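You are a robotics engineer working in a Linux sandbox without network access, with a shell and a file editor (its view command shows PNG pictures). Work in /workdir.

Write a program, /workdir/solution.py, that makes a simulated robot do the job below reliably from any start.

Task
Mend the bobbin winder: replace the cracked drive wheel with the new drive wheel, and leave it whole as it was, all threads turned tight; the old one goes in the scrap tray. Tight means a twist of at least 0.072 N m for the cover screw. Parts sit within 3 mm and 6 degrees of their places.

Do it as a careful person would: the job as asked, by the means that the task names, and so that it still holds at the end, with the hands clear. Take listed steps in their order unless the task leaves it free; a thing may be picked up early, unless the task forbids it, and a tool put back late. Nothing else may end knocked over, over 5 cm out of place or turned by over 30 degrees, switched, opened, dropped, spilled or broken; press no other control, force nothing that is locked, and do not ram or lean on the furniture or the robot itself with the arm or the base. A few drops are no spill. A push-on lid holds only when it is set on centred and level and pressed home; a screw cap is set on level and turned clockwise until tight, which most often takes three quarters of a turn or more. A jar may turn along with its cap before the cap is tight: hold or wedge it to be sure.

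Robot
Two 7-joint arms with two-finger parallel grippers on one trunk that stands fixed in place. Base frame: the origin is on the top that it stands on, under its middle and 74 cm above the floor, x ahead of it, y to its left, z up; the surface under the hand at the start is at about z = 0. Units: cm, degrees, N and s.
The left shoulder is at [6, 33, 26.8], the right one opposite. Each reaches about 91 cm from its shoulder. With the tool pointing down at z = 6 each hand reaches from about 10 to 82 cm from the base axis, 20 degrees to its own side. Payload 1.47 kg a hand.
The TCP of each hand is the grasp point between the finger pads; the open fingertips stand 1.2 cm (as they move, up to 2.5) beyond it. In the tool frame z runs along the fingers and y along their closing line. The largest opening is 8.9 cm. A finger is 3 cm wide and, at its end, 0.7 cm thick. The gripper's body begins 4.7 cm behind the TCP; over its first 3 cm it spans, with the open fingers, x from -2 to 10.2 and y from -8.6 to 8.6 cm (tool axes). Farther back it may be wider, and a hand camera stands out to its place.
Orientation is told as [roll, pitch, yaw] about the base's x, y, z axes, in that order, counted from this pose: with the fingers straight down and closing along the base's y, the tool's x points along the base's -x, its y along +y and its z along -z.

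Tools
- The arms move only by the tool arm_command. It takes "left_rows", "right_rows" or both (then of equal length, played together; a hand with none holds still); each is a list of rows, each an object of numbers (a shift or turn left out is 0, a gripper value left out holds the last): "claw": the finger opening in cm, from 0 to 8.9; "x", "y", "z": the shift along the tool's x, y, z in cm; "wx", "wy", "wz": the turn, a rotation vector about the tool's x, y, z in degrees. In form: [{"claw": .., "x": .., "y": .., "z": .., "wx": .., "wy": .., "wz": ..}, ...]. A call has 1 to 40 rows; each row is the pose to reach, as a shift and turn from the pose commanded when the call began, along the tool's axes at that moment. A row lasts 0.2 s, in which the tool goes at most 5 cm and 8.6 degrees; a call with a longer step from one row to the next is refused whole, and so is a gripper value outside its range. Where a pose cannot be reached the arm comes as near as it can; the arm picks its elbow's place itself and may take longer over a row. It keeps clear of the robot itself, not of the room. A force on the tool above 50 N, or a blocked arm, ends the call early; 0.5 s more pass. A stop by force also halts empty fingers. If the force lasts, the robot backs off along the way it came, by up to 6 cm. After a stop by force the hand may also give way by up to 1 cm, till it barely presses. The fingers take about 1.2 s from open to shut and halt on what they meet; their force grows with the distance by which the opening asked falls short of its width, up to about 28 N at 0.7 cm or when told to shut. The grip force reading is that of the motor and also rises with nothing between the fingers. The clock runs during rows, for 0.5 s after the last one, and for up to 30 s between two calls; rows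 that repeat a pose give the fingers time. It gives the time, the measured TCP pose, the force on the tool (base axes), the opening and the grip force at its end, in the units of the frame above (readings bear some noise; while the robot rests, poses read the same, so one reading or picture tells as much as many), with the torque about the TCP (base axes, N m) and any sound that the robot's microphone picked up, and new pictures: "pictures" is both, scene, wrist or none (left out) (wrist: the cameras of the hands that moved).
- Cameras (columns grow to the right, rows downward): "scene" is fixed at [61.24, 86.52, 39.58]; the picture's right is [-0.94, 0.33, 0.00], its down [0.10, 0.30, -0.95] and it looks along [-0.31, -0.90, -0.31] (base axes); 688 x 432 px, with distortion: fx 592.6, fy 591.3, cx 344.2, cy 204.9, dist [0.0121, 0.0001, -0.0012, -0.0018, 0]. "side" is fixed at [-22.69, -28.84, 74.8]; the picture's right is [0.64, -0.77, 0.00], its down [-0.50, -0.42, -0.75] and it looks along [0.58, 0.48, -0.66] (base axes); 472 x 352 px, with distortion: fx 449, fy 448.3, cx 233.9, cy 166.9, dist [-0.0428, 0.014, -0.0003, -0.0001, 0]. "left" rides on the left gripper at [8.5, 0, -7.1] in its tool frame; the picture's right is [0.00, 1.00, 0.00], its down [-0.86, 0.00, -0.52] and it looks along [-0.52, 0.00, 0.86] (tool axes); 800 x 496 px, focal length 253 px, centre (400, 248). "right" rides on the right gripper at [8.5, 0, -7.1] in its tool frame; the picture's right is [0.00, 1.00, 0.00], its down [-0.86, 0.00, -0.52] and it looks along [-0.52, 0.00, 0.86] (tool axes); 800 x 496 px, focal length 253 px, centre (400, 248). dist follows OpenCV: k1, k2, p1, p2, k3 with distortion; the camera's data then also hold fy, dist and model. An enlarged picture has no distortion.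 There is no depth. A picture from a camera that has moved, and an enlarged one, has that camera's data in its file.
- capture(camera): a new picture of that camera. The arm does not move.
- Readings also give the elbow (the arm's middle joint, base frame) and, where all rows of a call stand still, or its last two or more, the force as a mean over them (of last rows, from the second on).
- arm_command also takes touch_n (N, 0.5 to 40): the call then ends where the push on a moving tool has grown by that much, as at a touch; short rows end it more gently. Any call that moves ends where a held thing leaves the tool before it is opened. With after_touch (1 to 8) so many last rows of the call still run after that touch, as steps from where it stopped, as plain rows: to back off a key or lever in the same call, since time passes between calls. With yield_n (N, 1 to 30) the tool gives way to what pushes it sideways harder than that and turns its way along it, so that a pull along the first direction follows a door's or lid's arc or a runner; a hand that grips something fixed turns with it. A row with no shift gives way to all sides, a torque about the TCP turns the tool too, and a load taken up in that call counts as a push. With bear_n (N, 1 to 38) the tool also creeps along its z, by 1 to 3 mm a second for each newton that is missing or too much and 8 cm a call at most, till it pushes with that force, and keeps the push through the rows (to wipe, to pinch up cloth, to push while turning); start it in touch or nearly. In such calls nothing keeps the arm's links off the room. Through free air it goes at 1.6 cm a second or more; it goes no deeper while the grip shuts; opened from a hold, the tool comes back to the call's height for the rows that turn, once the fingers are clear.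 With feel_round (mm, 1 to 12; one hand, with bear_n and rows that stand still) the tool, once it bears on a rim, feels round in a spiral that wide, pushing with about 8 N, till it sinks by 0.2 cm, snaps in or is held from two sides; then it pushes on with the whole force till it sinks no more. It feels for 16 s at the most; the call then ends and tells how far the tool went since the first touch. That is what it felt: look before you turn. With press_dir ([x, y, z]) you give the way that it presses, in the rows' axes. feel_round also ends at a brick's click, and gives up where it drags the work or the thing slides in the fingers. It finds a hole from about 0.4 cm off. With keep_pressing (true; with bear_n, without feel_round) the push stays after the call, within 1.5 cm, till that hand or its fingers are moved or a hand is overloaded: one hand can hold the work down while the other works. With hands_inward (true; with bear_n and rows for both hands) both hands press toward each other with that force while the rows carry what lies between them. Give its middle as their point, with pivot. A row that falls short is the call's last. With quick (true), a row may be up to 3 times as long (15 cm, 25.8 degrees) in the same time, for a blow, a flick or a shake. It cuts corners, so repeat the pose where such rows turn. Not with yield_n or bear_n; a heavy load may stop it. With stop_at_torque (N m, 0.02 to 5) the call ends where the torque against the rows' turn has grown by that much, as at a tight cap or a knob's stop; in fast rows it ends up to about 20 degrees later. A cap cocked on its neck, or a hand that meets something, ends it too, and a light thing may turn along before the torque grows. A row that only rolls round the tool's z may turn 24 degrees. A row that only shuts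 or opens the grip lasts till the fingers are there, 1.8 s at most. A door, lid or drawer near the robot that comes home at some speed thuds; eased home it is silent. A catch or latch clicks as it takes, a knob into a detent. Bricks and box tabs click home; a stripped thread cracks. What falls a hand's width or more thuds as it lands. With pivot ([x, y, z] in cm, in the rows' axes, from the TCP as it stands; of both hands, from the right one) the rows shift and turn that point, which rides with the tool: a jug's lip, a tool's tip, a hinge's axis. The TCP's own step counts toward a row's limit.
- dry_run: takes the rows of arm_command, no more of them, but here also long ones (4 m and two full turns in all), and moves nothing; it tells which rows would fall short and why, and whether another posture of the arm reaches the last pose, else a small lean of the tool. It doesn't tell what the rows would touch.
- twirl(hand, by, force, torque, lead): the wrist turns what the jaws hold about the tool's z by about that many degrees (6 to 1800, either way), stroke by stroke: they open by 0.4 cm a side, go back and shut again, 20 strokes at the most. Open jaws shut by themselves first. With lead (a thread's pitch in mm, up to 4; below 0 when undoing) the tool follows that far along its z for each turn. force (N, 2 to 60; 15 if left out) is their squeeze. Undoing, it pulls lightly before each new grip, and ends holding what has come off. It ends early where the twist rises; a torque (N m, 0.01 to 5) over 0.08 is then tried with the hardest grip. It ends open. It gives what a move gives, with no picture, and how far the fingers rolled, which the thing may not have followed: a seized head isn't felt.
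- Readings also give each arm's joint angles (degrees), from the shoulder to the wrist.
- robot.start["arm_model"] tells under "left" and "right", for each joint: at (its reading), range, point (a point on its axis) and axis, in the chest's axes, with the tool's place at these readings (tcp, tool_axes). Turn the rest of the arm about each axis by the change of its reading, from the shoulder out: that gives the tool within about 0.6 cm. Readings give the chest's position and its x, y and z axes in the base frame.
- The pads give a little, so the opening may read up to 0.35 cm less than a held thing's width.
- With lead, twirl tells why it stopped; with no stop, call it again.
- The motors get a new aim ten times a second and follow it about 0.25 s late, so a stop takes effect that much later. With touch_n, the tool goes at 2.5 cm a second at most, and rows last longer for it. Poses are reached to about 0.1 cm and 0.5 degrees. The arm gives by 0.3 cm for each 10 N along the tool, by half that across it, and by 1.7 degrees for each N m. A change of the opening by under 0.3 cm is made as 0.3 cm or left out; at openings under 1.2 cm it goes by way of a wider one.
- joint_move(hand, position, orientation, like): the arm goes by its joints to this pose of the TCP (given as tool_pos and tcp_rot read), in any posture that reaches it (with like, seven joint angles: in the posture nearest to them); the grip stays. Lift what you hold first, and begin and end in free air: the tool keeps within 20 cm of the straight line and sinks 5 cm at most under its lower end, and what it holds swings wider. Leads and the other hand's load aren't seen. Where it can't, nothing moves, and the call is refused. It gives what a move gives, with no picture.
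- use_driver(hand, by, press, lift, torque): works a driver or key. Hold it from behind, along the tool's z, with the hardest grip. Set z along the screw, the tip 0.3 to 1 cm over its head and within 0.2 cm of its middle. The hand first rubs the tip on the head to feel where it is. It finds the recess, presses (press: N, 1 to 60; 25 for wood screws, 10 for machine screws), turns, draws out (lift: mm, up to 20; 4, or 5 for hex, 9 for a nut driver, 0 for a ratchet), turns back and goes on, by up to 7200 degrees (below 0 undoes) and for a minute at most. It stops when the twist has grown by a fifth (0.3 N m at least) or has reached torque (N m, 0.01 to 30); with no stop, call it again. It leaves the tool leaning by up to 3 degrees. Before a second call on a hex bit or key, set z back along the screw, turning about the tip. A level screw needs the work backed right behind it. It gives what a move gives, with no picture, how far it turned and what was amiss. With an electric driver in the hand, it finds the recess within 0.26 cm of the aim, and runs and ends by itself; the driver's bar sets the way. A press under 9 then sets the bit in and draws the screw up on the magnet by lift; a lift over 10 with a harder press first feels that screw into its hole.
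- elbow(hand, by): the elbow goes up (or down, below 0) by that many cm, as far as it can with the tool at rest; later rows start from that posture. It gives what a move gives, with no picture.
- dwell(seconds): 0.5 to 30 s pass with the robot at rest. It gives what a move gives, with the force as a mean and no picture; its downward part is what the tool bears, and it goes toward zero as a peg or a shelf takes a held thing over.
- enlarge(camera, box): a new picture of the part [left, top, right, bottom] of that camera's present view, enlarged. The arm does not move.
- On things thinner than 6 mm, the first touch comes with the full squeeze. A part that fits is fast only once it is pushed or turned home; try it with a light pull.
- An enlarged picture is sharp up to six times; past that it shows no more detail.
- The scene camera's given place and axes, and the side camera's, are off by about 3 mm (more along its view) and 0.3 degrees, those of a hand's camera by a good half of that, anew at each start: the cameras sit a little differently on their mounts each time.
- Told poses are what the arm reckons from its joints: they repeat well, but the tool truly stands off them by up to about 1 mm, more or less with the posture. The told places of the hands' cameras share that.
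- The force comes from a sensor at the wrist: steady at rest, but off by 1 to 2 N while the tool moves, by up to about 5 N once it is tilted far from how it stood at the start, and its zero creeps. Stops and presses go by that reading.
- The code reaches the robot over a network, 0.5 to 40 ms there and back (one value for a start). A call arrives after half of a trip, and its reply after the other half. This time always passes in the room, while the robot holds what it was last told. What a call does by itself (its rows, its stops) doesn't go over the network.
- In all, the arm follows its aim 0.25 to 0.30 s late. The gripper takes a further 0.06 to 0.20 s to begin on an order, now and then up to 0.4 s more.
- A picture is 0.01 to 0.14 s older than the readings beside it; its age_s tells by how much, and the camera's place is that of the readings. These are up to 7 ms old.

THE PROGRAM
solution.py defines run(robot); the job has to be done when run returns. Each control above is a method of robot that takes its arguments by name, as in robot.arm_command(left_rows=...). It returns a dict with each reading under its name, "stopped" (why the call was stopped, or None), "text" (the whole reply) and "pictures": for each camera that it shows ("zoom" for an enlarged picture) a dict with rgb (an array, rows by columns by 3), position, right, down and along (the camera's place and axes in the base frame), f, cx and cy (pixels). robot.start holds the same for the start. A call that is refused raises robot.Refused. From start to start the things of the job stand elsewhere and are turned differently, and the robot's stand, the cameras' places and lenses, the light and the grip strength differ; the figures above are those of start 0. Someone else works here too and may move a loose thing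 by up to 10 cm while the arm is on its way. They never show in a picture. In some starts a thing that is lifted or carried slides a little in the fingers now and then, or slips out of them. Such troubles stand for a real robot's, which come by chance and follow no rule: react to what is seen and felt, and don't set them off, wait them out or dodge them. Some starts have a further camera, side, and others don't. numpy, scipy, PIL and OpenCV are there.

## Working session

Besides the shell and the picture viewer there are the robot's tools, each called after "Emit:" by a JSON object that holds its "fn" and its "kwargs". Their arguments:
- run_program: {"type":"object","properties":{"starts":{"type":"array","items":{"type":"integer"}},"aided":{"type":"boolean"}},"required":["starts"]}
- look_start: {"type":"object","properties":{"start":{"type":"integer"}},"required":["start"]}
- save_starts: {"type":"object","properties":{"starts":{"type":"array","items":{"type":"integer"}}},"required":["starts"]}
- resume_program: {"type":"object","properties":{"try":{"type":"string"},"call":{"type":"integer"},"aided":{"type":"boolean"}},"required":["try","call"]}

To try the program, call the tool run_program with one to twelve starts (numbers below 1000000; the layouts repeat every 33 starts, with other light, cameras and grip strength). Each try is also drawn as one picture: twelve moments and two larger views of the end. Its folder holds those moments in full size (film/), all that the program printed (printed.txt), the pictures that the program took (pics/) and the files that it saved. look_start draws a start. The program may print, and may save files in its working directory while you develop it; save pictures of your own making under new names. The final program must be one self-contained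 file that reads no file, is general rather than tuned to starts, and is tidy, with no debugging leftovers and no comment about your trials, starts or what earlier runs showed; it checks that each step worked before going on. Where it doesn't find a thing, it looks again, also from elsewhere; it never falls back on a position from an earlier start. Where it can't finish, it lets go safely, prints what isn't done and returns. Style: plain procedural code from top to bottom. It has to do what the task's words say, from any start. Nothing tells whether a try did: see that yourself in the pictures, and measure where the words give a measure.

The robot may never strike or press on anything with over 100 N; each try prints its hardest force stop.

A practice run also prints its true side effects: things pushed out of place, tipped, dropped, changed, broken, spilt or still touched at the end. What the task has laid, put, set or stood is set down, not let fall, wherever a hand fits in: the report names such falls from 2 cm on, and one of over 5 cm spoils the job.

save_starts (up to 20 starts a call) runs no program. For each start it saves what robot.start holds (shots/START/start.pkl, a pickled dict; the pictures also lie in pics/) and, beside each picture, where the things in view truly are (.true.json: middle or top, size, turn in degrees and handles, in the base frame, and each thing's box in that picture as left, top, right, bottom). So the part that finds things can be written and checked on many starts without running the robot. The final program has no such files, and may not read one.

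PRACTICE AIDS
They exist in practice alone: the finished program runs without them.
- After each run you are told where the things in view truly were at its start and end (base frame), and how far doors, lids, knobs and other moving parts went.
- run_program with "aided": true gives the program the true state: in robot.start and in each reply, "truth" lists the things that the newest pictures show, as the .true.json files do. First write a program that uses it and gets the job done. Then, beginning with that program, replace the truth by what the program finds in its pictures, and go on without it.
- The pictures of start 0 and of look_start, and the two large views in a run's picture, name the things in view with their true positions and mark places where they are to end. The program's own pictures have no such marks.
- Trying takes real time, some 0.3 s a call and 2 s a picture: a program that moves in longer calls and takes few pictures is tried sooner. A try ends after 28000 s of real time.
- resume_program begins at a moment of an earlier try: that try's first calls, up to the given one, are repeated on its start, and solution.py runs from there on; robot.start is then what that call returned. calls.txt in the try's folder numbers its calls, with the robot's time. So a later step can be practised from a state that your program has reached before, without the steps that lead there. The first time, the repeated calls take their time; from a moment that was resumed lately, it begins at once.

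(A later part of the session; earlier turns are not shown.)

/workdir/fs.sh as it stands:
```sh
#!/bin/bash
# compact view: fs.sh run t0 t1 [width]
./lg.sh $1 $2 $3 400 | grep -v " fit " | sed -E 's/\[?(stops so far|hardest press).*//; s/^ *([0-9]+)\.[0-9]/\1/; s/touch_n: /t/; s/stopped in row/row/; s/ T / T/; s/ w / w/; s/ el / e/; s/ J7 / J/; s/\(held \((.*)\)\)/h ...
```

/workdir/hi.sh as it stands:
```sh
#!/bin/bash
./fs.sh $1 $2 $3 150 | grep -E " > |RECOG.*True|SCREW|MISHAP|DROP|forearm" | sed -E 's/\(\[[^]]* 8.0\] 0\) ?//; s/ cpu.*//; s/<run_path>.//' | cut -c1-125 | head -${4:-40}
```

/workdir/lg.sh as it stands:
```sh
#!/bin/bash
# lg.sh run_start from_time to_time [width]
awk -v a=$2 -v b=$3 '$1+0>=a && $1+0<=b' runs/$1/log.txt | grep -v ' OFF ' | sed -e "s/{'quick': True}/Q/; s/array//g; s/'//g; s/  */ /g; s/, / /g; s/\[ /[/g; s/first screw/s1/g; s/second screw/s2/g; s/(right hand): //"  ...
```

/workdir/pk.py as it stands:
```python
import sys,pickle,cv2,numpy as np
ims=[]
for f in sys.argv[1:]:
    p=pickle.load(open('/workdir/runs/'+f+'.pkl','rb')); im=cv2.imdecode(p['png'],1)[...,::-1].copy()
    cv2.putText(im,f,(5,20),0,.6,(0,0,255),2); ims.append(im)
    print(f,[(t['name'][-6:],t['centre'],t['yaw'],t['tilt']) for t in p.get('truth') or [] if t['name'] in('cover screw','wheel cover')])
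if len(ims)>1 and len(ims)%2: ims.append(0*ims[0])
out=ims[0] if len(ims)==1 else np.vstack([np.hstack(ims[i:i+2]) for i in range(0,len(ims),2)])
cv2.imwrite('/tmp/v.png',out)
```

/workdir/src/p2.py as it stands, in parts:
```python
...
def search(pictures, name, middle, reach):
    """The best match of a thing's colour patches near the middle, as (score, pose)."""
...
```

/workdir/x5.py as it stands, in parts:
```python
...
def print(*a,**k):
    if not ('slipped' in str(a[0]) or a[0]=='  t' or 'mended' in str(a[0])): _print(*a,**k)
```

View /tmp/v.png

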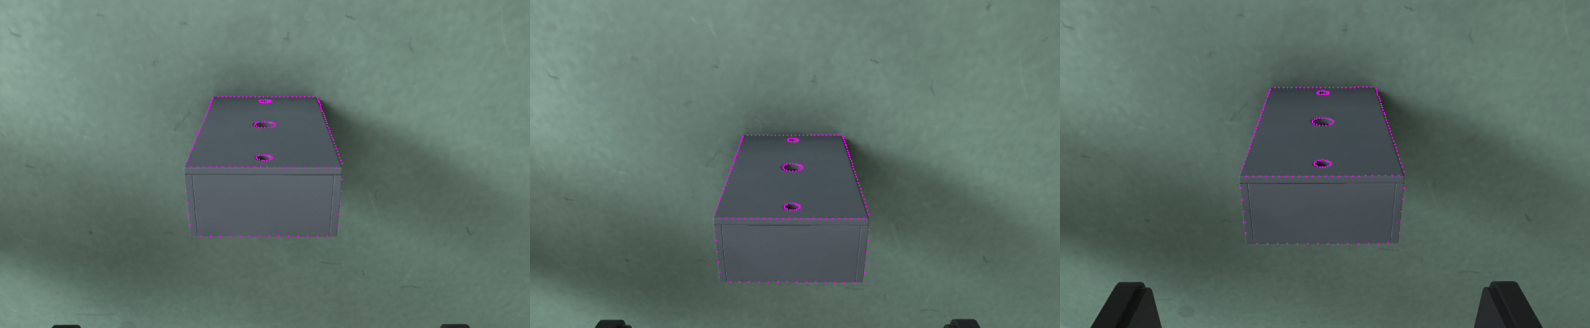

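```bash
cd /workdir && ./hi.sh 090_start251 200 1000 70
```

```text
228 #154 SCREW 17 0.74 0.87 -3 [-0.2 0.03 -0.01] [37.37 -18.09 4.16] 
228 #154 MISHAP Mishap: the s1 has swung in the fingers
233 #158 > insert s1 stand (-6 0 4.9) -3
233 #158 > insert s1 stand (-3.5 0 4.9) -3
233 #158 > insert s1 collar (0 0 1.6) -3
236 #166 SCREW 19 0.84 0.84 -2 [0.02 -0.04 -0.01] [30.54 -2.22 4. ] 
240 #169 SCREW 20 0.81 0.81 -1 [0.03 0.01 -0.01] [30.64 -2.14 0.77] 
332 #214 > take s2 
343 #226 > insert s2 stand (-6 0 4.9) 13
346 #229 MISHAP Mishap: the s2 slipped out of the fingers
350 #234 > take s2 
350 #238 RECOG 27 s2 [45.05 -2.46 0. ] True [44.8 -2.2 0.39] 78 []
356 #252 > hunt s2 
366 #257 RECOG 37 s2 [44.98 -2.15 0. ] True [44.76 -2.16 0.39] 78 []
371 #261 RECOG 38 s2 [44.85 -2.2 -0. ] True [44.72 -2.29 0.39] 78 []
380 #269 > park s2 78
387 #276 > take s2 
387 #278 RECOG 40 s2 [36.64 4.62 0. ] True [36.55 4.82 0.39] 78 []
390 #282 RECOG 41 s2 [36.48 4.75 0. ] True [36.57 4.74 0.39] 78 []
403 #290 > insert s2 cover (np.float64(-4.4) 0 3.75) -78
418 #305 SCREW 43 0.82 0.82 -78 [-0.19 0.03 -0.01] [12.99 14.2 11.4 ] 
421 #308 SCREW 44 0.91 0.91 -78 [-0.03 -0.02 -0.01] [13. 14.25 8.36] 
444 #329 > take s2 
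456 #343 > insert s2 stand (-6 0 4.9) 13
461 #351 SCREW 49 0.96 0.96 13 [-0.01 0.03 -0.02] [37.79 -17.59 7.32] 
465 #354 SCREW 50 0.97 0.97 13 [0. -0.01 -0. ] [37.57 -17.94 4.13] 
468 #357 > take cover 
492 #376 > take old wheel 
516 #398 > take new wheel 
539 #422 > take cover 
568 #447 > take s2 
580 #459 > insert s2 cover (np.float64(-4.4) 0 3.75) 13
584 #466 SCREW 68 0.93 0.93 14 [-0.08 0. -0.01] [12.81 14.66 11.64] 
587 #469 SCREW 69 0.95 0.95 13 [-0.09 -0. -0. ] [12.81 14.14 8.48] 
589 #472 > take s1 
600 #484 > insert s1 cover (np.float64(4.4) 0 3.75) 12
602 #491 SCREW 73 0.95 0.95 13 [0.01 0.03 -0.02] [14.18 6.11 11.65] 
616 #495 SCREW 74 0.55 0.88 -7 [-0.1 -0. -0.01] [14.06 5.42 8.43] 
616 #495 MISHAP Mishap: the s1 has swung in the fingers
621 #499 > insert s1 cover (np.float64(4.4) 0 3.75) -7
624 #507 SCREW 76 0.8 0.8 -7 [-0.09 0. -0. ] [14.14 5.23 11.65] 
645 #511 SCREW 77 0.62 0.72 -2 [-0.46 -0.04 -0. ] [13.96 5.29 8.42] 
855 #647 MISHAP Mishap: the s1 is not in its hole
860 #652 > take s1 
860 #663 > hunt s1 
957 #786 MISHAP Mishap: the s1 is nowhere to be seen
968 #791 > take s1 
968 #805 > hunt s1 
981 #813 RECOG 192 s1 [11.97 4.77 8.43] True [11.45 4.09 8.82] 78 []
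987 #817 RECOG 193 s1 [11.47 4.04 8.43] True [12.5 3.27 8.82] 78 []
990 #821 RECOG 194 s1 [12.52 3.24 8.43] True [12.77 3.15 8.82] 78 []
994 #827 MISHAP Mishap: the fingers did not close on the s1
```

```bash
cd /workdir && ./fs.sh 090_start251 545 670 200 | cut -c1-200 | grep -v elbow | head -70; python3 pk.py 090_start251/073_first_screw 090_start251/074_first_screw 090_start251/077_first_screw 090_start251/078_first_screw; ls runs/090_start251 | grep -E "^07[0-9]|^08[0-2]" | tr '\n' ' '
```

```text
545 #428 r 1 Q [48.41 -34.08 8.08] [-0.1 -0.1 179.5] F [1.2 0.6 -0.2] T-0.01 w7.96 e56 J-2 
545 #430 r 1 [48.33 -34.1 5.63] [-0.1 -0.1 179.5] F [0.9 0.6 0.0] T-0.01 w8.0 e55 J-2 
547 #431 r 5 {t5} [48.35 -34.16 3.07] [-0.1 -0.1 179.5] F [0.9 0.5 0.0] T-0.01 w7.96 e54 J-3 
549 #432 r 1 [48.33 -34.16 3.07] [-0.1 -0.1 179.5] F [0.5 0.4 0.6] T0.0 w5.8 e54 J-3 
551 #433 r 6 {t12} [48.35 -34.07 5.36] [-0.1 0.0 179.5] F [0.6 0.6 -0.9] T-0.01 w5.8 e55 J-2 h[48.41 -33.98 2.3 ] 
556 #436 r 17 Q [14.71 0.92 17.96] [-0.1 0.0 -82.0] F [0.6 0.4 -0.7] T0.0 w5.8 e56 J-33 h[14.61 0.96 14.9 ] 
556 #437 measured winder True [13.47 9.91 0.03] -82.2 [1.6 4.9] []
557 #439 r 2 Q [13.48 9.93 16.48] [-0.1 0.0 -82.0] F [0.7 0.4 -0.7] T-0.01 w5.8 e56 J-19 h[13.38 9.97 13.42] 
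558 #441 r 1 [13.42 9.85 14.98] [-0.1 -0.1 -82.0] F [0.8 0.5 -0.6] T-0.01 w5.8 e56 J-18 h[13.44 9.91 11.96] 
566 #443 r 35 {t4} [13.47 9.87 8.56] [-0.1 -0.1 -82.1] F [0.4 -0.1 1.1] T0.02 w5.8 e55 J-12 h[13.49 9.93 5.54] row 35 TOUCH 
567 #445 r 1 [13.46 9.86 8.55] [-0.1 -0.1 -82.1] F [0.9 0.4 -0.3] T-0.01 w8.04 e55 J-12 
568 #446 r 2 [13.4 9.8 14.93] [-0.1 -0.1 -82.1] F [0.9 0.5 -0.5] T-0.01 w8.04 e56 J-18 
568 #447 STEP s2 put_in ()
568 #447 > take s2 
571 #450 r 8 Q [38.62 -16.67 13.23] [-0.2 -12.8 -130.5] F [1.0 0.4 0.0] T-0.03 w2.0 e56 J-18 
571 #451 measured stand True [38.02 -23.97 0. ] -85.6 [1.6 4.9] []
573 #453 r 1 Q [38.19 -17.16 10.44] [-0.2 -13.1 -130.5] F [1.3 0.4 0.1] T-0.03 w2.0 e56 J-17 
573 #455 r 1 [37.84 -17.57 7.97] [0.0 -13.1 -130.6] F [1.3 0.1 -0.1] T-0.05 w2.0 e56 J-16 
575 #456 r 3 {t5} [37.71 -17.75 6.87] [0.1 -13.0 -130.6] F [1.1 0.5 0.2] T-0.04 w2.0 e56 J-16 
577 #457 r 1 [37.65 -17.87 6.84] [0.1 -13.0 -130.6] F [1.1 0.4 0.2] T-0.04 w0.92 e56 J-16 
578 #458 r 5 {t12} [37.69 -17.85 8.74] [0.1 -13.0 -130.6] F [1.3 0.5 0.1] T-0.04 w0.92 e56 J-17 h[37.61 -17.95 6.8 ] 
580 #459 r 6 [38.8 -16.44 16.5] [0.1 -13.0 -130.6] F [1.1 0.5 -0.4] T-0.03 w0.92 e56 J-18 h[38.72 -16.54 14.56] 
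580 #459 > insert s2 cover (np.float64(-4.4) 0 3.75) 13
583 #462 r 10 Q [12.74 16.0 17.96] [1.2 -13.1 -92.5] F [1.6 0.2 0.0] T-0.08 w0.92 e53 J5 h[12.78 15.87 16.02] 
583 #463 measured winder True [13.4 9.89 0.03] -82.3 [1.6 1.92] []
584 #465 r 1 Q [12.73 14.86 14.35] [1.5 -13.1 -92.7] F [1.3 0.6 0.2] T-0.06 w0.92 e53 J6 h[12.78 14.73 12.41] 
584 #466 SCREW 68 0.93 0.93 14 [-0.08 0. -0.01] [12.81 14.66 11.64] 
585 #467 r 1 [12.88 14.47 12.5] [-0.6 -13.6 -92.1] F [1.2 0.1 -0.1] T-0.05 w0.92 e52 J4 h[12.86 14.25 10.59] 
587 #468 r 9 {t4} [12.83 14.44 11.17] [-0.5 -13.5 -92.1] F [1.2 0.6 0.5] T-0.06 w0.88 e52 J5 h[12.81 14.22 9.26] row 8 TOUCH 
587 #469 SCREW 69 0.95 0.95 13 [-0.09 -0. -0. ] [12.81 14.14 8.48] 
588 #470 r 1 [12.83 14.45 11.18] [-0.5 -13.5 -92.1] F [1.2 0.3 0.6] T-0.06 w1.96 e52 J5 
589 #471 r 2 [12.93 15.67 16.38] [-0.5 -13.6 -92.1] F [1.0 0.0 -0.2] T-0.05 w2.0 e52 J4 
589 #472 STEP s1 put_in ()
589 #472 > take s1 
591 #475 r 6 Q [31.39 -0.77 9.91] [-0.3 -13.1 -120.0] F [1.2 0.2 0.1] T-0.05 w2.0 e55 J-3 
591 #476 measured collar True [31.13 -2.34 -0.01] -120.1 [1.6 9.22] []
592 #478 r 1 Q [31.58 -1.45 7.08] [-0.2 -13.3 -120.0] F [1.4 0.4 0.2] T-0.04 w2.0 e54 J-2 
593 #480 r 1 [31.33 -1.96 4.71] [-0.1 -12.8 -120.0] F [1.3 0.7 0.1] T-0.04 w2.0 e54 J-1 
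594 #481 r 3 {t5} [31.23 -2.14 3.61] [-0.1 -12.8 -120.0] F [1.1 0.2 1.1] T-0.04 w2.0 e54 J0 
596 #482 r 1 [31.24 -2.12 3.66] [-0.1 -13.0 -120.5] F [1.4 0.0 3.1] T-0.05 w0.92 e54 J0 
598 #483 r 6 {t12} [31.15 -2.17 5.71] [-0.1 -13.0 -120.5] F [1.3 0.3 -0.1] T-0.06 w0.92 e54 J-1 h[31.01 -2.37 3.63] 
600 #484 r 6 [32.08 -0.62 13.54] [-0.1 -13.0 -120.5] F [1.3 0.2 -0.1] T-0.05 w0.92 e55 J-4 h[31.94 -0.82 11.46] 
600 #484 > insert s1 cover (np.float64(4.4) 0 3.75) 12
601 #487 r 5 Q [14.18 7.2 18.13] [1.3 -12.2 -102.3] F [1.4 0.1 0.0] T-0.06 w0.92 e56 J2 h[14.17 6.98 16.05] 
601 #488 measured winder True [13.45 9.96 0.06] -82.2 [2.08 9.23] []
602 #490 r 1 Q [14.19 6.3 14.51] [1.2 -12.1 -102.3] F [1.4 0.5 0.2] T-0.07 w0.92 e56 J3 h[14.18 6.09 12.43] 
602 #491 SCREW 73 0.95 0.95 13 [0.01 0.03 -0.02] [14.18 6.11 11.65] 
603 #492 r 1 [13.96 5.94 12.56] [3.1 -13.0 -102.0] F [1.2 -0.2 -0.3] T-0.06 w0.92 e56 J6 h[14.04 5.69 10.5 ] 
605 #493 r 8 {t4} [13.97 5.98 12.02] [3.2 -13.0 -102.0] F [1.3 -0.1 0.5] T-0.07 w0.92 e56 J7 h[14.06 5.73 9.96] row 6 TOUCH 
616 #494 r 4 {bear_n: 9 feel_round: 3} [14.05 6.08 11.2] [2.6 -13.9 -101.8] F [1.3 0.2 1.5] T-0.07 w0.88 e55 J7 h[14.11 5.8  9.14] row 4 it sank and bears again or is held from two sides; the commande
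616 #495 SCREW 74 0.55 0.88 -7 [-0.1 -0. -0.01] [14.06 5.42 8.43] 
616 #495 MISHAP <run_path>.Mishap: the s1 has swung in the fingers
616 #497 truth []
620 #498 r 2 {t10} [14.07 6.09 16.19] [2.7 -13.8 -101.8] F [1.3 0.1 -0.3] T-0.08 w0.88 e56 J4 h[14.11 5.72 14.17] 
621 #499 > insert s1 cover (np.float64(4.4) 0 3.75) -7
623 #503 r 2 Q [14.05 4.42 18.26] [0.0 7.1 -92.3] F [0.9 0.8 -0.5] T0.01 w0.88 e56 J-23 h[14.09 4.81 16.24] 
623 #504 measured winder True [13.51 9.88 0.05] -81.9 [2.05 9.22] []
624 #506 r 1 Q [14.1 4.92 14.47] [0.1 7.1 -92.1] F [0.3 0.5 -0.7] T0.02 w0.88 e56 J-22 h[14.14 5.31 12.45] 
624 #507 SCREW 76 0.8 0.8 -7 [-0.09 0. -0. ] [14.14 5.23 11.65] 
626 #508 r 1 [14.2 5.3 12.63] [-0.1 6.8 -92.1] F [0.7 0.8 -0.5] T0.02 w0.88 e56 J-21 h[14.23 5.59 10.61] 
628 #509 r 9 {t4} [14.2 5.32 11.69] [-0.1 6.9 -92.2] F [0.8 0.8 0.0] T0.02 w0.88 e56 J-20 h[14.23 5.62 9.67] row 8 TOUCH 
645 #510 r 4 {bear_n: 9 feel_round: 3} [13.95 5.35 11.3] [0.3 7.4 -93.8] F [3.5 0.9 7.3] T0.0 w0.88 e56 J-18 h[14.  5.66 9.28] [the right tool went since the first touch: [-0.29 -0.1 -0.39]]
645 #511 SCREW 77 0.62 0.72 -2 [-0.46 -0.04 -0. ] [13.96 5.29 8.42] 
648 #512 r 1 [13.92 5.33 11.3] [0.3 7.5 -93.7] F [0.8 0.9 -0.6] T0.02 w2.0 e56 J-17 
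649 #513 r 2 [13.73 4.46 16.1] [0.0 7.2 -92.8] F [0.8 1.0 -0.9] T0.02 w2.0 e56 J-22 
649 #514 STEP None run_in (s1,)
650 #517 r 1 Q [14.23 5.63 14.37] [0.1 -0.6 -100.0] F [0.9 0.9 -0.8] T-0.01 w2.0 e56 J-7 
650 #518 measured winder True [13.5 9.89 0.04] -82.3 [9.24 9.23] []
652 #520 r 1 [14.18 5.56 12.13] [0.0 -0.2 -100.0] F [1.0 0.3 -0.2] T-0.01 w2.0 e56 J-6 
655 #521 r 12 {t3} [14.23 5.66 10.94] [-0.1 0.0 -100.0] F [0.7 0.8 0.1] T-0.01 w2.0 e56 J-5 row 11 TOUCH 
090_start251/073_first_screw []
090_start251/074_first_screw []
090_start251/077_first_screw []
090_start251/078_first_screw []
070_second_screw.fit0 070_second_screw.pkl 071_collar.fit0 071_collar.pkl 072_winder.fit0 072_winder.pkl 073_first_screw.fit0 073_first_screw.pkl 074_first_screw.fit0 074_first_screw.pkl 075_winder.fit0 075_winder.pkl 076_first_screw.fit0 076_first_screw.pkl 077_first_screw.fit0 077_first_screw.pkl 078_first_screw.fit0 078_first_screw.pkl 079_winder.fit0 079_winder.pkl 080_first_screw.fit0 080_first_screw.pkl 081_wide.pkl 082.rec 082_first_screw.fit0 082_first_screw.pkl 
```

View /tmp/v.png

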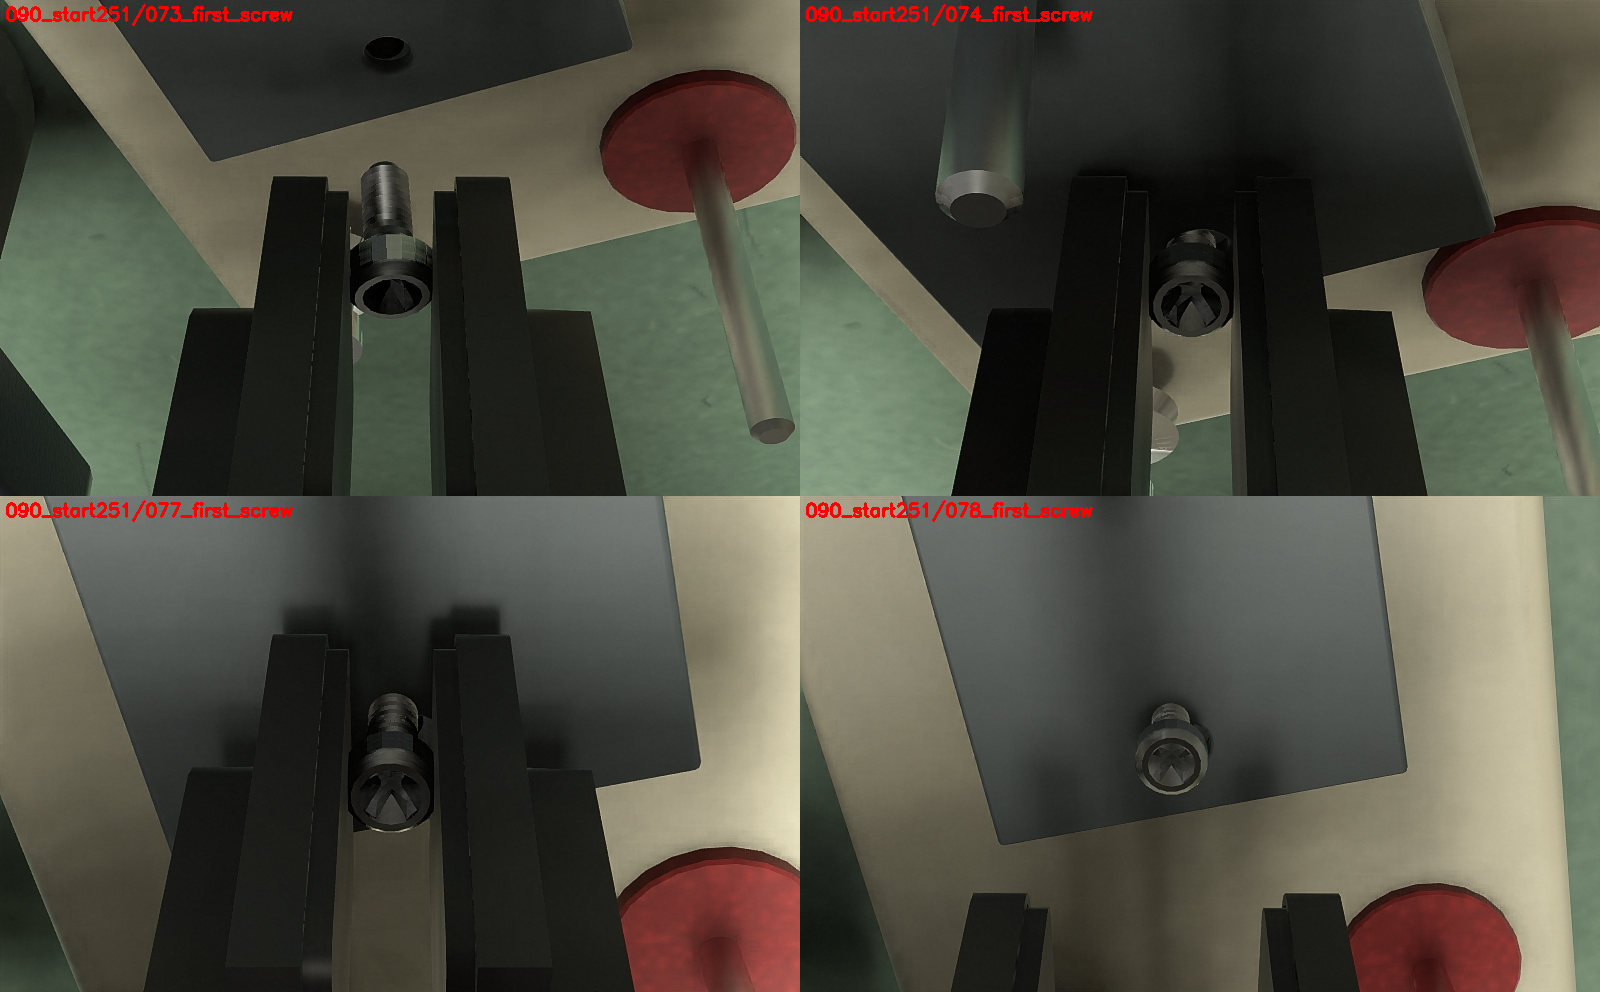

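```bash
cd /workdir; awk '$1>=855 && $1<=1100' runs/090_start251/log.txt | grep -E "STRAYS|RECOG" | cut -c1-170 | grep -E "STRAYS|5\.[45][0-9]*\]" | head -40
```

```text
 860.4 #654   STRAYS 081_wide first screw 16 [19.99 -1.9   5.54] [30.98  8.16  0.  ] [29.64 -1.4   0.  ] [32.59 -3.54  0.  ] cpu 1.6
 860.4 #655   RECOG 82 first screw [19.99 -1.9   5.54] False [] cpu 0.7
 869.1 #668   STRAYS 088_wide first screw 18 [15.15 14.8   8.43] [12.02  4.77  8.43] [15.36  5.52  8.43] [13.65 -1.89  5.54] cpu 1.7
 869.1 #672   RECOG 92 first screw [13.65 -1.89  5.54] False [] cpu 0.7
 879.4 #682   STRAYS 097_wide first screw 6 [13.16  8.94  8.43] [13.    5.    8.43] [10.59 -2.87  5.54] [35.15 23.01  0.  ] cpu 1.6
 879.4 #685   RECOG 100 first screw [10.59 -2.87  5.54] False [] cpu 0.5
 879.4 #687   RECOG 102 first screw [9.82 8.1  5.54] False [] cpu 0.7
 888.9 #693   STRAYS 105_wide first screw 16 [15.85 10.9   8.43] [34.64 15.14  0.  ] [15.08 14.55  8.43] [28.17 18.69  0.  ] cpu 1.6
 900.9 #707   STRAYS 115_wide first screw 36 [8.3  6.64 5.54] [ 7.79 10.31  5.54] [11.29  3.53  5.54] [19.96  0.33  5.54] cpu 1.9
 900.9 #708   RECOG 116 first screw [8.3  6.64 5.54] False [] cpu 0.8
 900.9 #709   RECOG 116 first screw [ 7.79 10.31  5.54] False [] cpu 0.4
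 900.9 #710   RECOG 117 first screw [11.29  3.53  5.54] False [] cpu 0.8
 900.9 #711   RECOG 118 first screw [19.96  0.33  5.54] False [] cpu 0.8
 900.9 #712   RECOG 119 first screw [ 7.28 14.01  5.54] False [] cpu 0.8
 912.5 #721   STRAYS 125_wide first screw 21 [4.07 0.98 0.  ] [11.07  3.47  5.54] [31.07  8.29  0.  ] [29.79 -1.03  0.  ] cpu 1.7
 912.5 #723   RECOG 126 first screw [11.07  3.47  5.54] False [] cpu 0.8
 923.2 #735   STRAYS 134_wide first screw 45 [ 3.87 12.37  0.  ] [4.72 8.75 0.  ] [38.67 -8.52  0.  ] [ 35.23 -13.41   0.  ] cpu 2.0
 935.3 #749   STRAYS 144_wide first screw 42 [ 7.29 14.65  5.54] [15.68  5.07  8.43] [28.19 10.08  0.  ] [21.32  0.73  0.  ] cpu 1.6
 935.3 #750   RECOG 144 first screw [ 7.29 14.65  5.54] False [] cpu 0.4
 946.3 #763   STRAYS 154_wide first screw 23 [11.12  3.35  5.54] [16.57  5.65  8.43] [ 9.58 -2.48  5.54] [12.9   5.11  8.43] cpu 1.8
 946.3 #764   RECOG 155 first screw [11.12  3.35  5.54] False [] cpu 0.8
 946.3 #766   RECOG 157 first screw [ 9.58 -2.48  5.54] False [] cpu 0.6
 957.2 #777   STRAYS 165_wide first screw 36 [11.19  3.52  5.54] [ 9.4  -2.24  5.54] [14.02  5.36  8.43] [26.94 31.79  0.  ] cpu 1.8
 957.2 #778   RECOG 166 first screw [11.19  3.52  5.54] False [] cpu 0.7
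 957.2 #779   RECOG 167 first screw [ 9.4  -2.24  5.54] False [] cpu 0.7
 957.2 #782   RECOG 170 first screw [8.33 6.13 5.54] False [] cpu 0.5
 968.1 #793   STRAYS 176_wide first screw 39 [11.2   3.53  5.54] [ 9.37 -2.04  5.54] [14.02  5.38  8.43] [8.21 6.89 5.54] cpu 1.9
 968.1 #794   RECOG 177 first screw [11.2   3.53  5.54] False [] cpu 0.7
 968.1 #795   RECOG 178 first screw [ 9.37 -2.04  5.54] False [] cpu 0.7
 968.1 #797   RECOG 180 first screw [8.21 6.89 5.54] False [] cpu 0.6
 981.3 #810   STRAYS 189_wide first screw 17 [15.17 14.81  8.43] [15.35  5.43  8.43] [11.97  4.77  8.43] [13.69 -1.56  5.54] cpu 1.6
1000.2 #834   STRAYS 196_wide first screw 7 [14.17  5.4   8.43] [13.87  9.26  8.43] [16.72 17.02  5.54] [16.53  6.46  8.43] cpu 1.5
1000.2 #837   RECOG 198 first screw [16.72 17.02  5.54] False [] cpu 0.4
1000.2 #840   RECOG 200 first screw [19.81  0.22  5.54] False [] cpu 0.7
1008.8 #846   STRAYS 203_wide first screw 13 [13.61 -2.41  5.54] [10.9   3.6   5.54] [14.61 14.83  8.43] [ 9.66 -1.53  5.54] cpu 1.6
1008.8 #847   RECOG 204 first screw [13.61 -2.41  5.54] False [] cpu 0.8
1008.8 #848   RECOG 205 first screw [10.9   3.6   5.54] True [10.94  3.28  5.92] 78 [] cpu 0.8
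1013.8 #852   RECOG 206 first screw [10.96  3.36  5.54] False [] cpu 0.6
1013.8 #853   STRAYS 207_wide first screw 12 [21.33 -9.95  0.  ] [13.87  5.57  8.43] [16.68  5.67  8.43] [20.15 -1.88  5.54] cpu 1.6
1013.8 #857   RECOG 210 first screw [20.15 -1.88  5.54] False [] cpu 0.6
```

```bash
cd /workdir && python3 pk.py 090_start251/117_first_screw 090_start251/192_first_screw 090_start251/194_first_screw 090_start251/205_first_screw 090_start251/206_first_screw 090_start251/207_wide; ./hi.sh 090_start251 1000 2000 40
```

```text
090_start251/117_first_screw []
090_start251/192_first_screw []
090_start251/194_first_screw []
090_start251/205_first_screw []
090_start251/206_first_screw []
090_start251/207_wide []
1000 #832 > take s1 
1000 #841 > hunt s1 
1008 #848 RECOG 205 s1 [10.9 3.6 5.54] True [10.94 3.28 5.92] 78 []
1008 #848 > drag s1 
1013 #865 > hunt s1 
1025 #870 RECOG 217 s1 [10.9 3.54 5.54] True [10.94 3.3 5.92] 78 []
1029 #887 > hunt s1 
1040 #892 RECOG 228 s1 [10.92 3.62 5.54] True [10.95 3.28 5.92] 78 []
1044 #896 RECOG 229 s1 [10.97 3.36 5.54] True [10.97 3.28 5.92] 78 []
1060 #912 > take s1 
1060 #920 > hunt s1 
1069 #925 RECOG 235 s1 [11.19 2.78 5.54] True [10.98 2.69 5.92] 78 []
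1069 #925 > drag s1 
1074 #929 RECOG 236 s1 [11. 2.76 5.54] True [10.97 2.68 5.92] 78 []
1082 #942 > take s1 
1082 #955 > hunt s1 
1094 #960 RECOG 248 s1 [10.88 3.82 5.54] True [10.79 2.91 5.92] 78 []
1094 #960 > drag s1 
1098 #964 RECOG 249 s1 [10.82 3. 5.54] True [10.81 2.96 5.92] 78 []
1112 #980 > take s1 
1112 #988 > hunt s1 
1112 #997 MISHAP Mishap: the s1 is nowhere to be seen
1122 #1002 > take s1 
1122 #1011 > hunt s1 
1122 #1020 MISHAP Mishap: the s1 is nowhere to be seen
1132 #1025 > take s1 
1132 #1034 > hunt s1 
```

View /tmp/v.png

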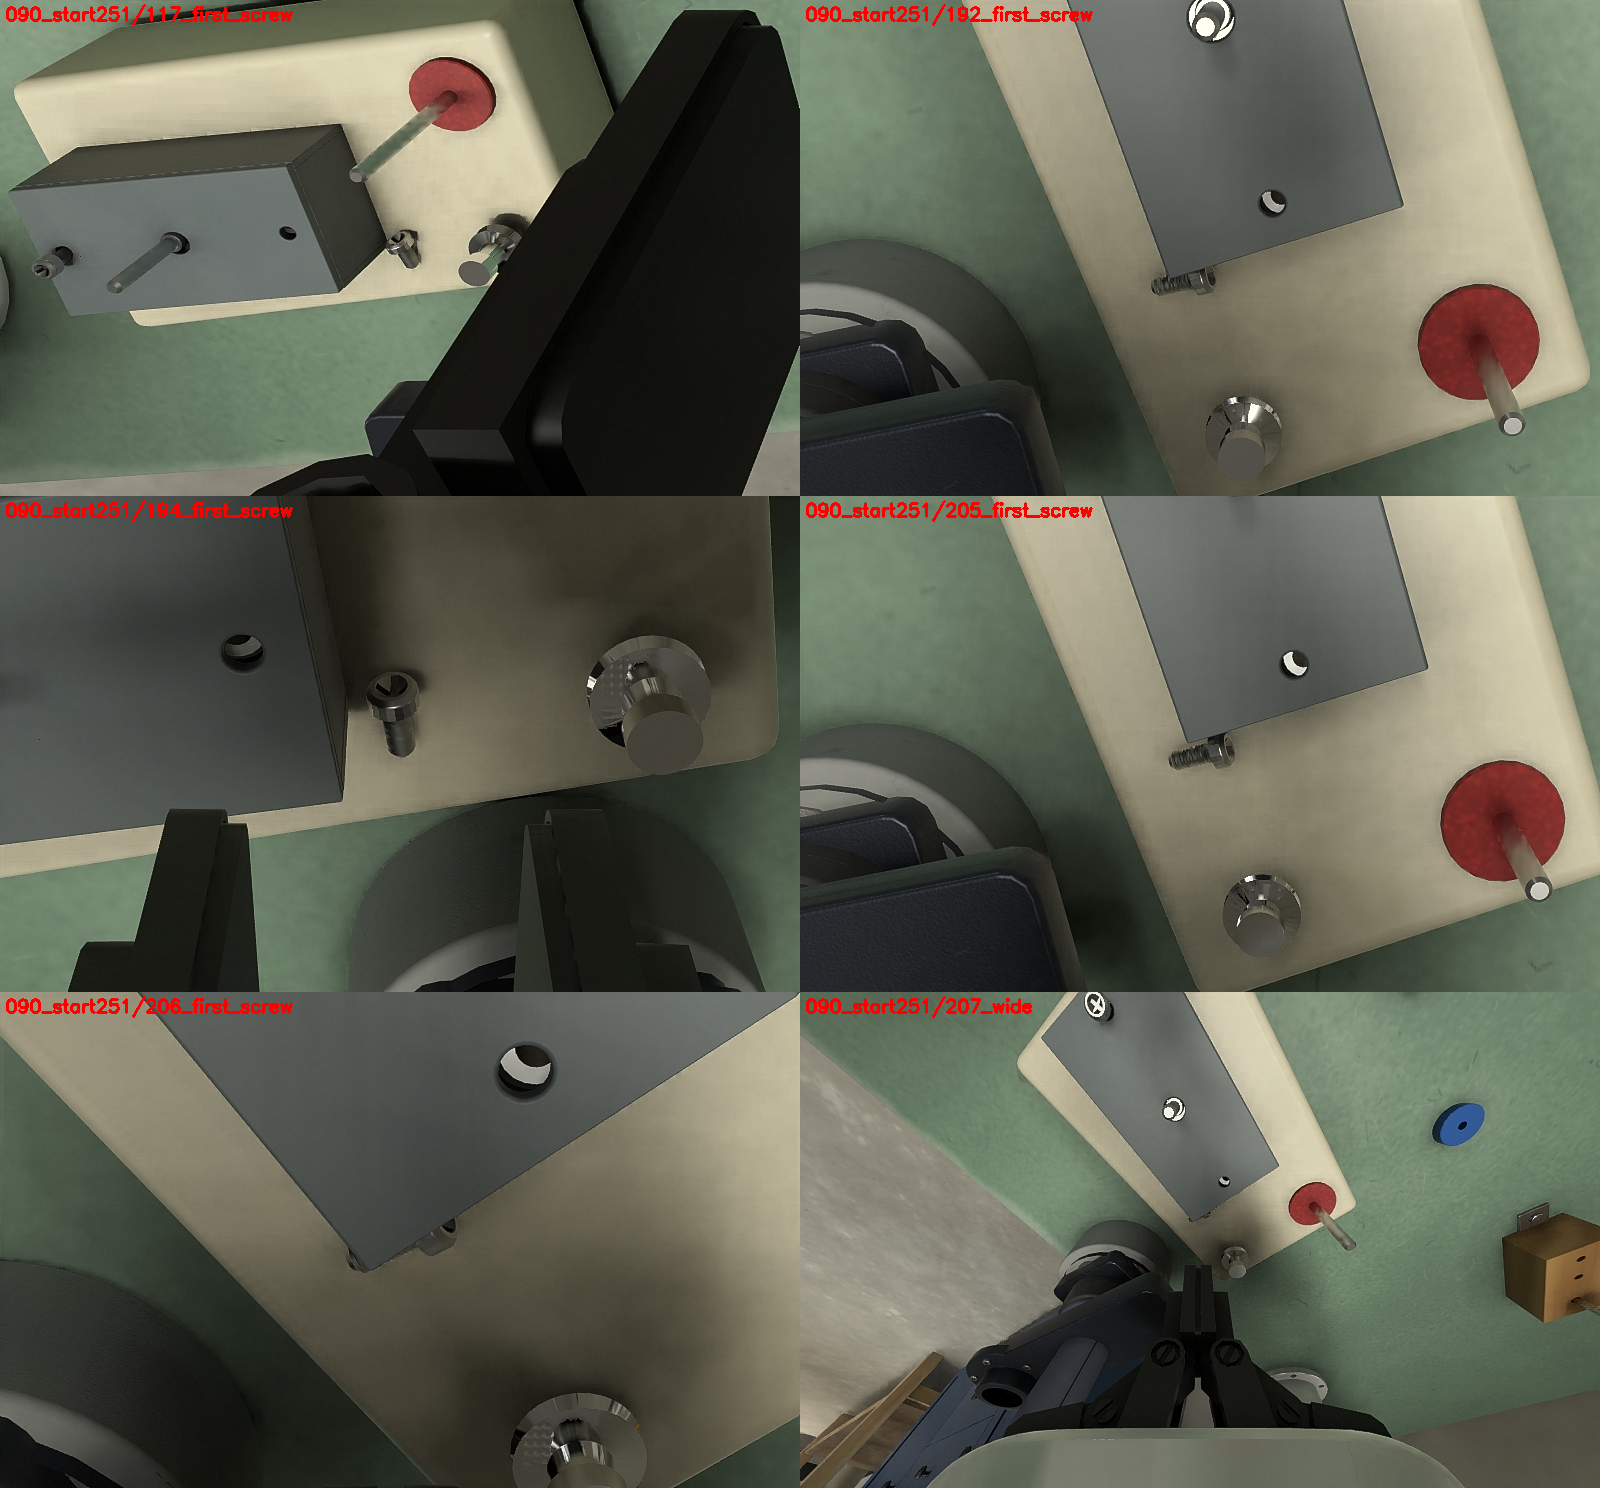

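```bash
cd /workdir && cat > t2.py <<'E'
import re,glob,sys,numpy as np
np.set_printoptions(precision=2,suppress=True)
num=lambda s:[float(x) for x in re.findall(r'-?\d+\.?\d*',s.replace('np.float64',''))]
rows=[]
for f in sorted(sum((glob.glob('runs/%s*/log.txt'%a) for a in sys.argv[1:]),[])):
    st=None
    for l in open(f):
        if '> insert' in l:
            m=re.search(r'screw (\w+) \((.*)\) (-?\d+)',l); st=dict(sup=m[1],place=num(m[2]),sl=int(m[3]),n=0,feel=0,f=f[5:-8],t=l.split()[0])
        elif st and 'measured' in l:
            v=num(l.split('True')[-1])[:4] if 'True' in l else None
            if v: a=np.radians(v[3]); st['hole']=np.array(v[:2])+st['place'][0]*np.array([np.cos(a),np.sin(a)])
        elif st and 'SCREW' in l:
            st['n']+=1
            if st['n']==2:
                v=num(l.split('SCREW')[1]); 
                if 'touch' in st and 'hole' in st: rows.append((st['f'],st['t'],st['sup'],st['sl'],st['feel'],round(float(np.linalg.norm(st['pre']-st['hole'])),2),round(float(np.linalg.norm(st['touch']-st['hole'])),2),round(float(np.linalg.norm(st['touch']-st['pre'])),2),'after',round(float(np.linalg.norm(np.array(v[7:9])-st['hole'])),2),v[1],v[2],int(v[3]),v[4]))
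                st=None
        elif st and 'feel_round' in l: st['feel']+=1
        elif st and st['n']==1 and "'held'" in l:
            h=np.array(num(l.split("'held'")[1])[:2])
            if 'touch_n' in l: st.setdefault('touch',h)
            elif 'touch' not in st: st['pre']=h
print(len(rows), 'with feel', sum(r[4]>0 for r in rows))
for r in rows:
    if r[4] or r[9]>0.17: print(*r)
ok=[r for r in rows if not r[4]]
for k in (5,6,7,9): print(np.percentile([r[k] for r in ok],[50,75,90,97,100]))
print(np.percentile([r[13] for r in ok],[0,3,50,97,100]))
E
python3 t2.py 080 088 089 090
```

```text
135 with feel 5
080_start148 408.7 cover 13 0 0.07 0.1 0.05 after 0.18 0.96 0.96 13 0.0
080_start157 191.7 stand 13 0 0.1 0.07 0.06 after 0.18 0.88 0.88 11 0.04
080_start158 470.9 cover 11 0 0.13 0.12 0.01 after 0.32 0.93 0.93 13 -0.02
088_start139 457.4 cover 11 0 0.02 0.06 0.06 after 0.44 0.76 0.89 10 -0.16
088_start144 301.4 stand 13 0 0.05 0.05 0.01 after 0.33 0.96 0.96 13 -0.09
088_start146 459.3 cover 14 3 0.14 0.1 0.04 after 0.78 0.62 0.78 78 -0.93
088_start149 439.4 cover 13 0 0.11 0.11 0.04 after 0.21 0.96 0.96 13 0.06
088_start154 479.1 cover 12 0 0.07 0.01 0.06 after 0.19 1.0 1.0 13 -0.02
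088_start175 439.4 cover 14 0 0.06 0.04 0.05 after 0.2 0.89 0.89 13 -0.06
088_start175 465.3 cover 12 0 0.06 0.11 0.15 after 0.19 0.94 0.94 14 0.04
090_start160 206.6 stand 13 3 0.07 0.07 0.09 after 1.37 0.88 0.88 13 -0.22
090_start160 268.6 stand 13 2 0.06 0.03 0.04 after 0.83 0.87 0.87 12 -0.06
090_start167 437.8 cover 13 0 0.04 0.04 0.02 after 0.25 0.96 0.96 14 -0.11
090_start176 307.9 stand 13 0 0.07 0.09 0.08 after 0.23 0.94 0.94 11 0.04
090_start178 463.1 cover 14 0 0.15 0.17 0.03 after 0.22 0.93 0.93 13 -0.07
090_start179 185.1 stand 13 0 0.03 0.1 0.08 after 0.26 0.93 0.93 14 -0.02
090_start189 346.9 stand 13 0 0.04 0.06 0.03 after 0.2 0.88 0.88 14 -0.08
090_start213 465.7 cover 12 0 0.06 0.06 0.07 after 0.26 0.94 0.94 13 -0.07
090_start251 193.2 stand 13 1 0.08 0.12 0.04 after 0.9 0.74 0.87 -3 -0.2
090_start251 600.1 cover 12 0 0.09 0.13 0.04 after 0.18 0.55 0.88 -7 -0.1
090_start251 621.8 cover -7 1 0.12 0.14 0.03 after 0.29 0.62 0.72 -2 -0.46
[0.07 0.09 0.12 0.16 0.22]
[0.05 0.08 0.11 0.17 0.21]
[0.06 0.07 0.1  0.12 0.21]
[0.07 0.1  0.18 0.26 0.44]
[-0.16 -0.1  -0.02  0.05  0.06]
```

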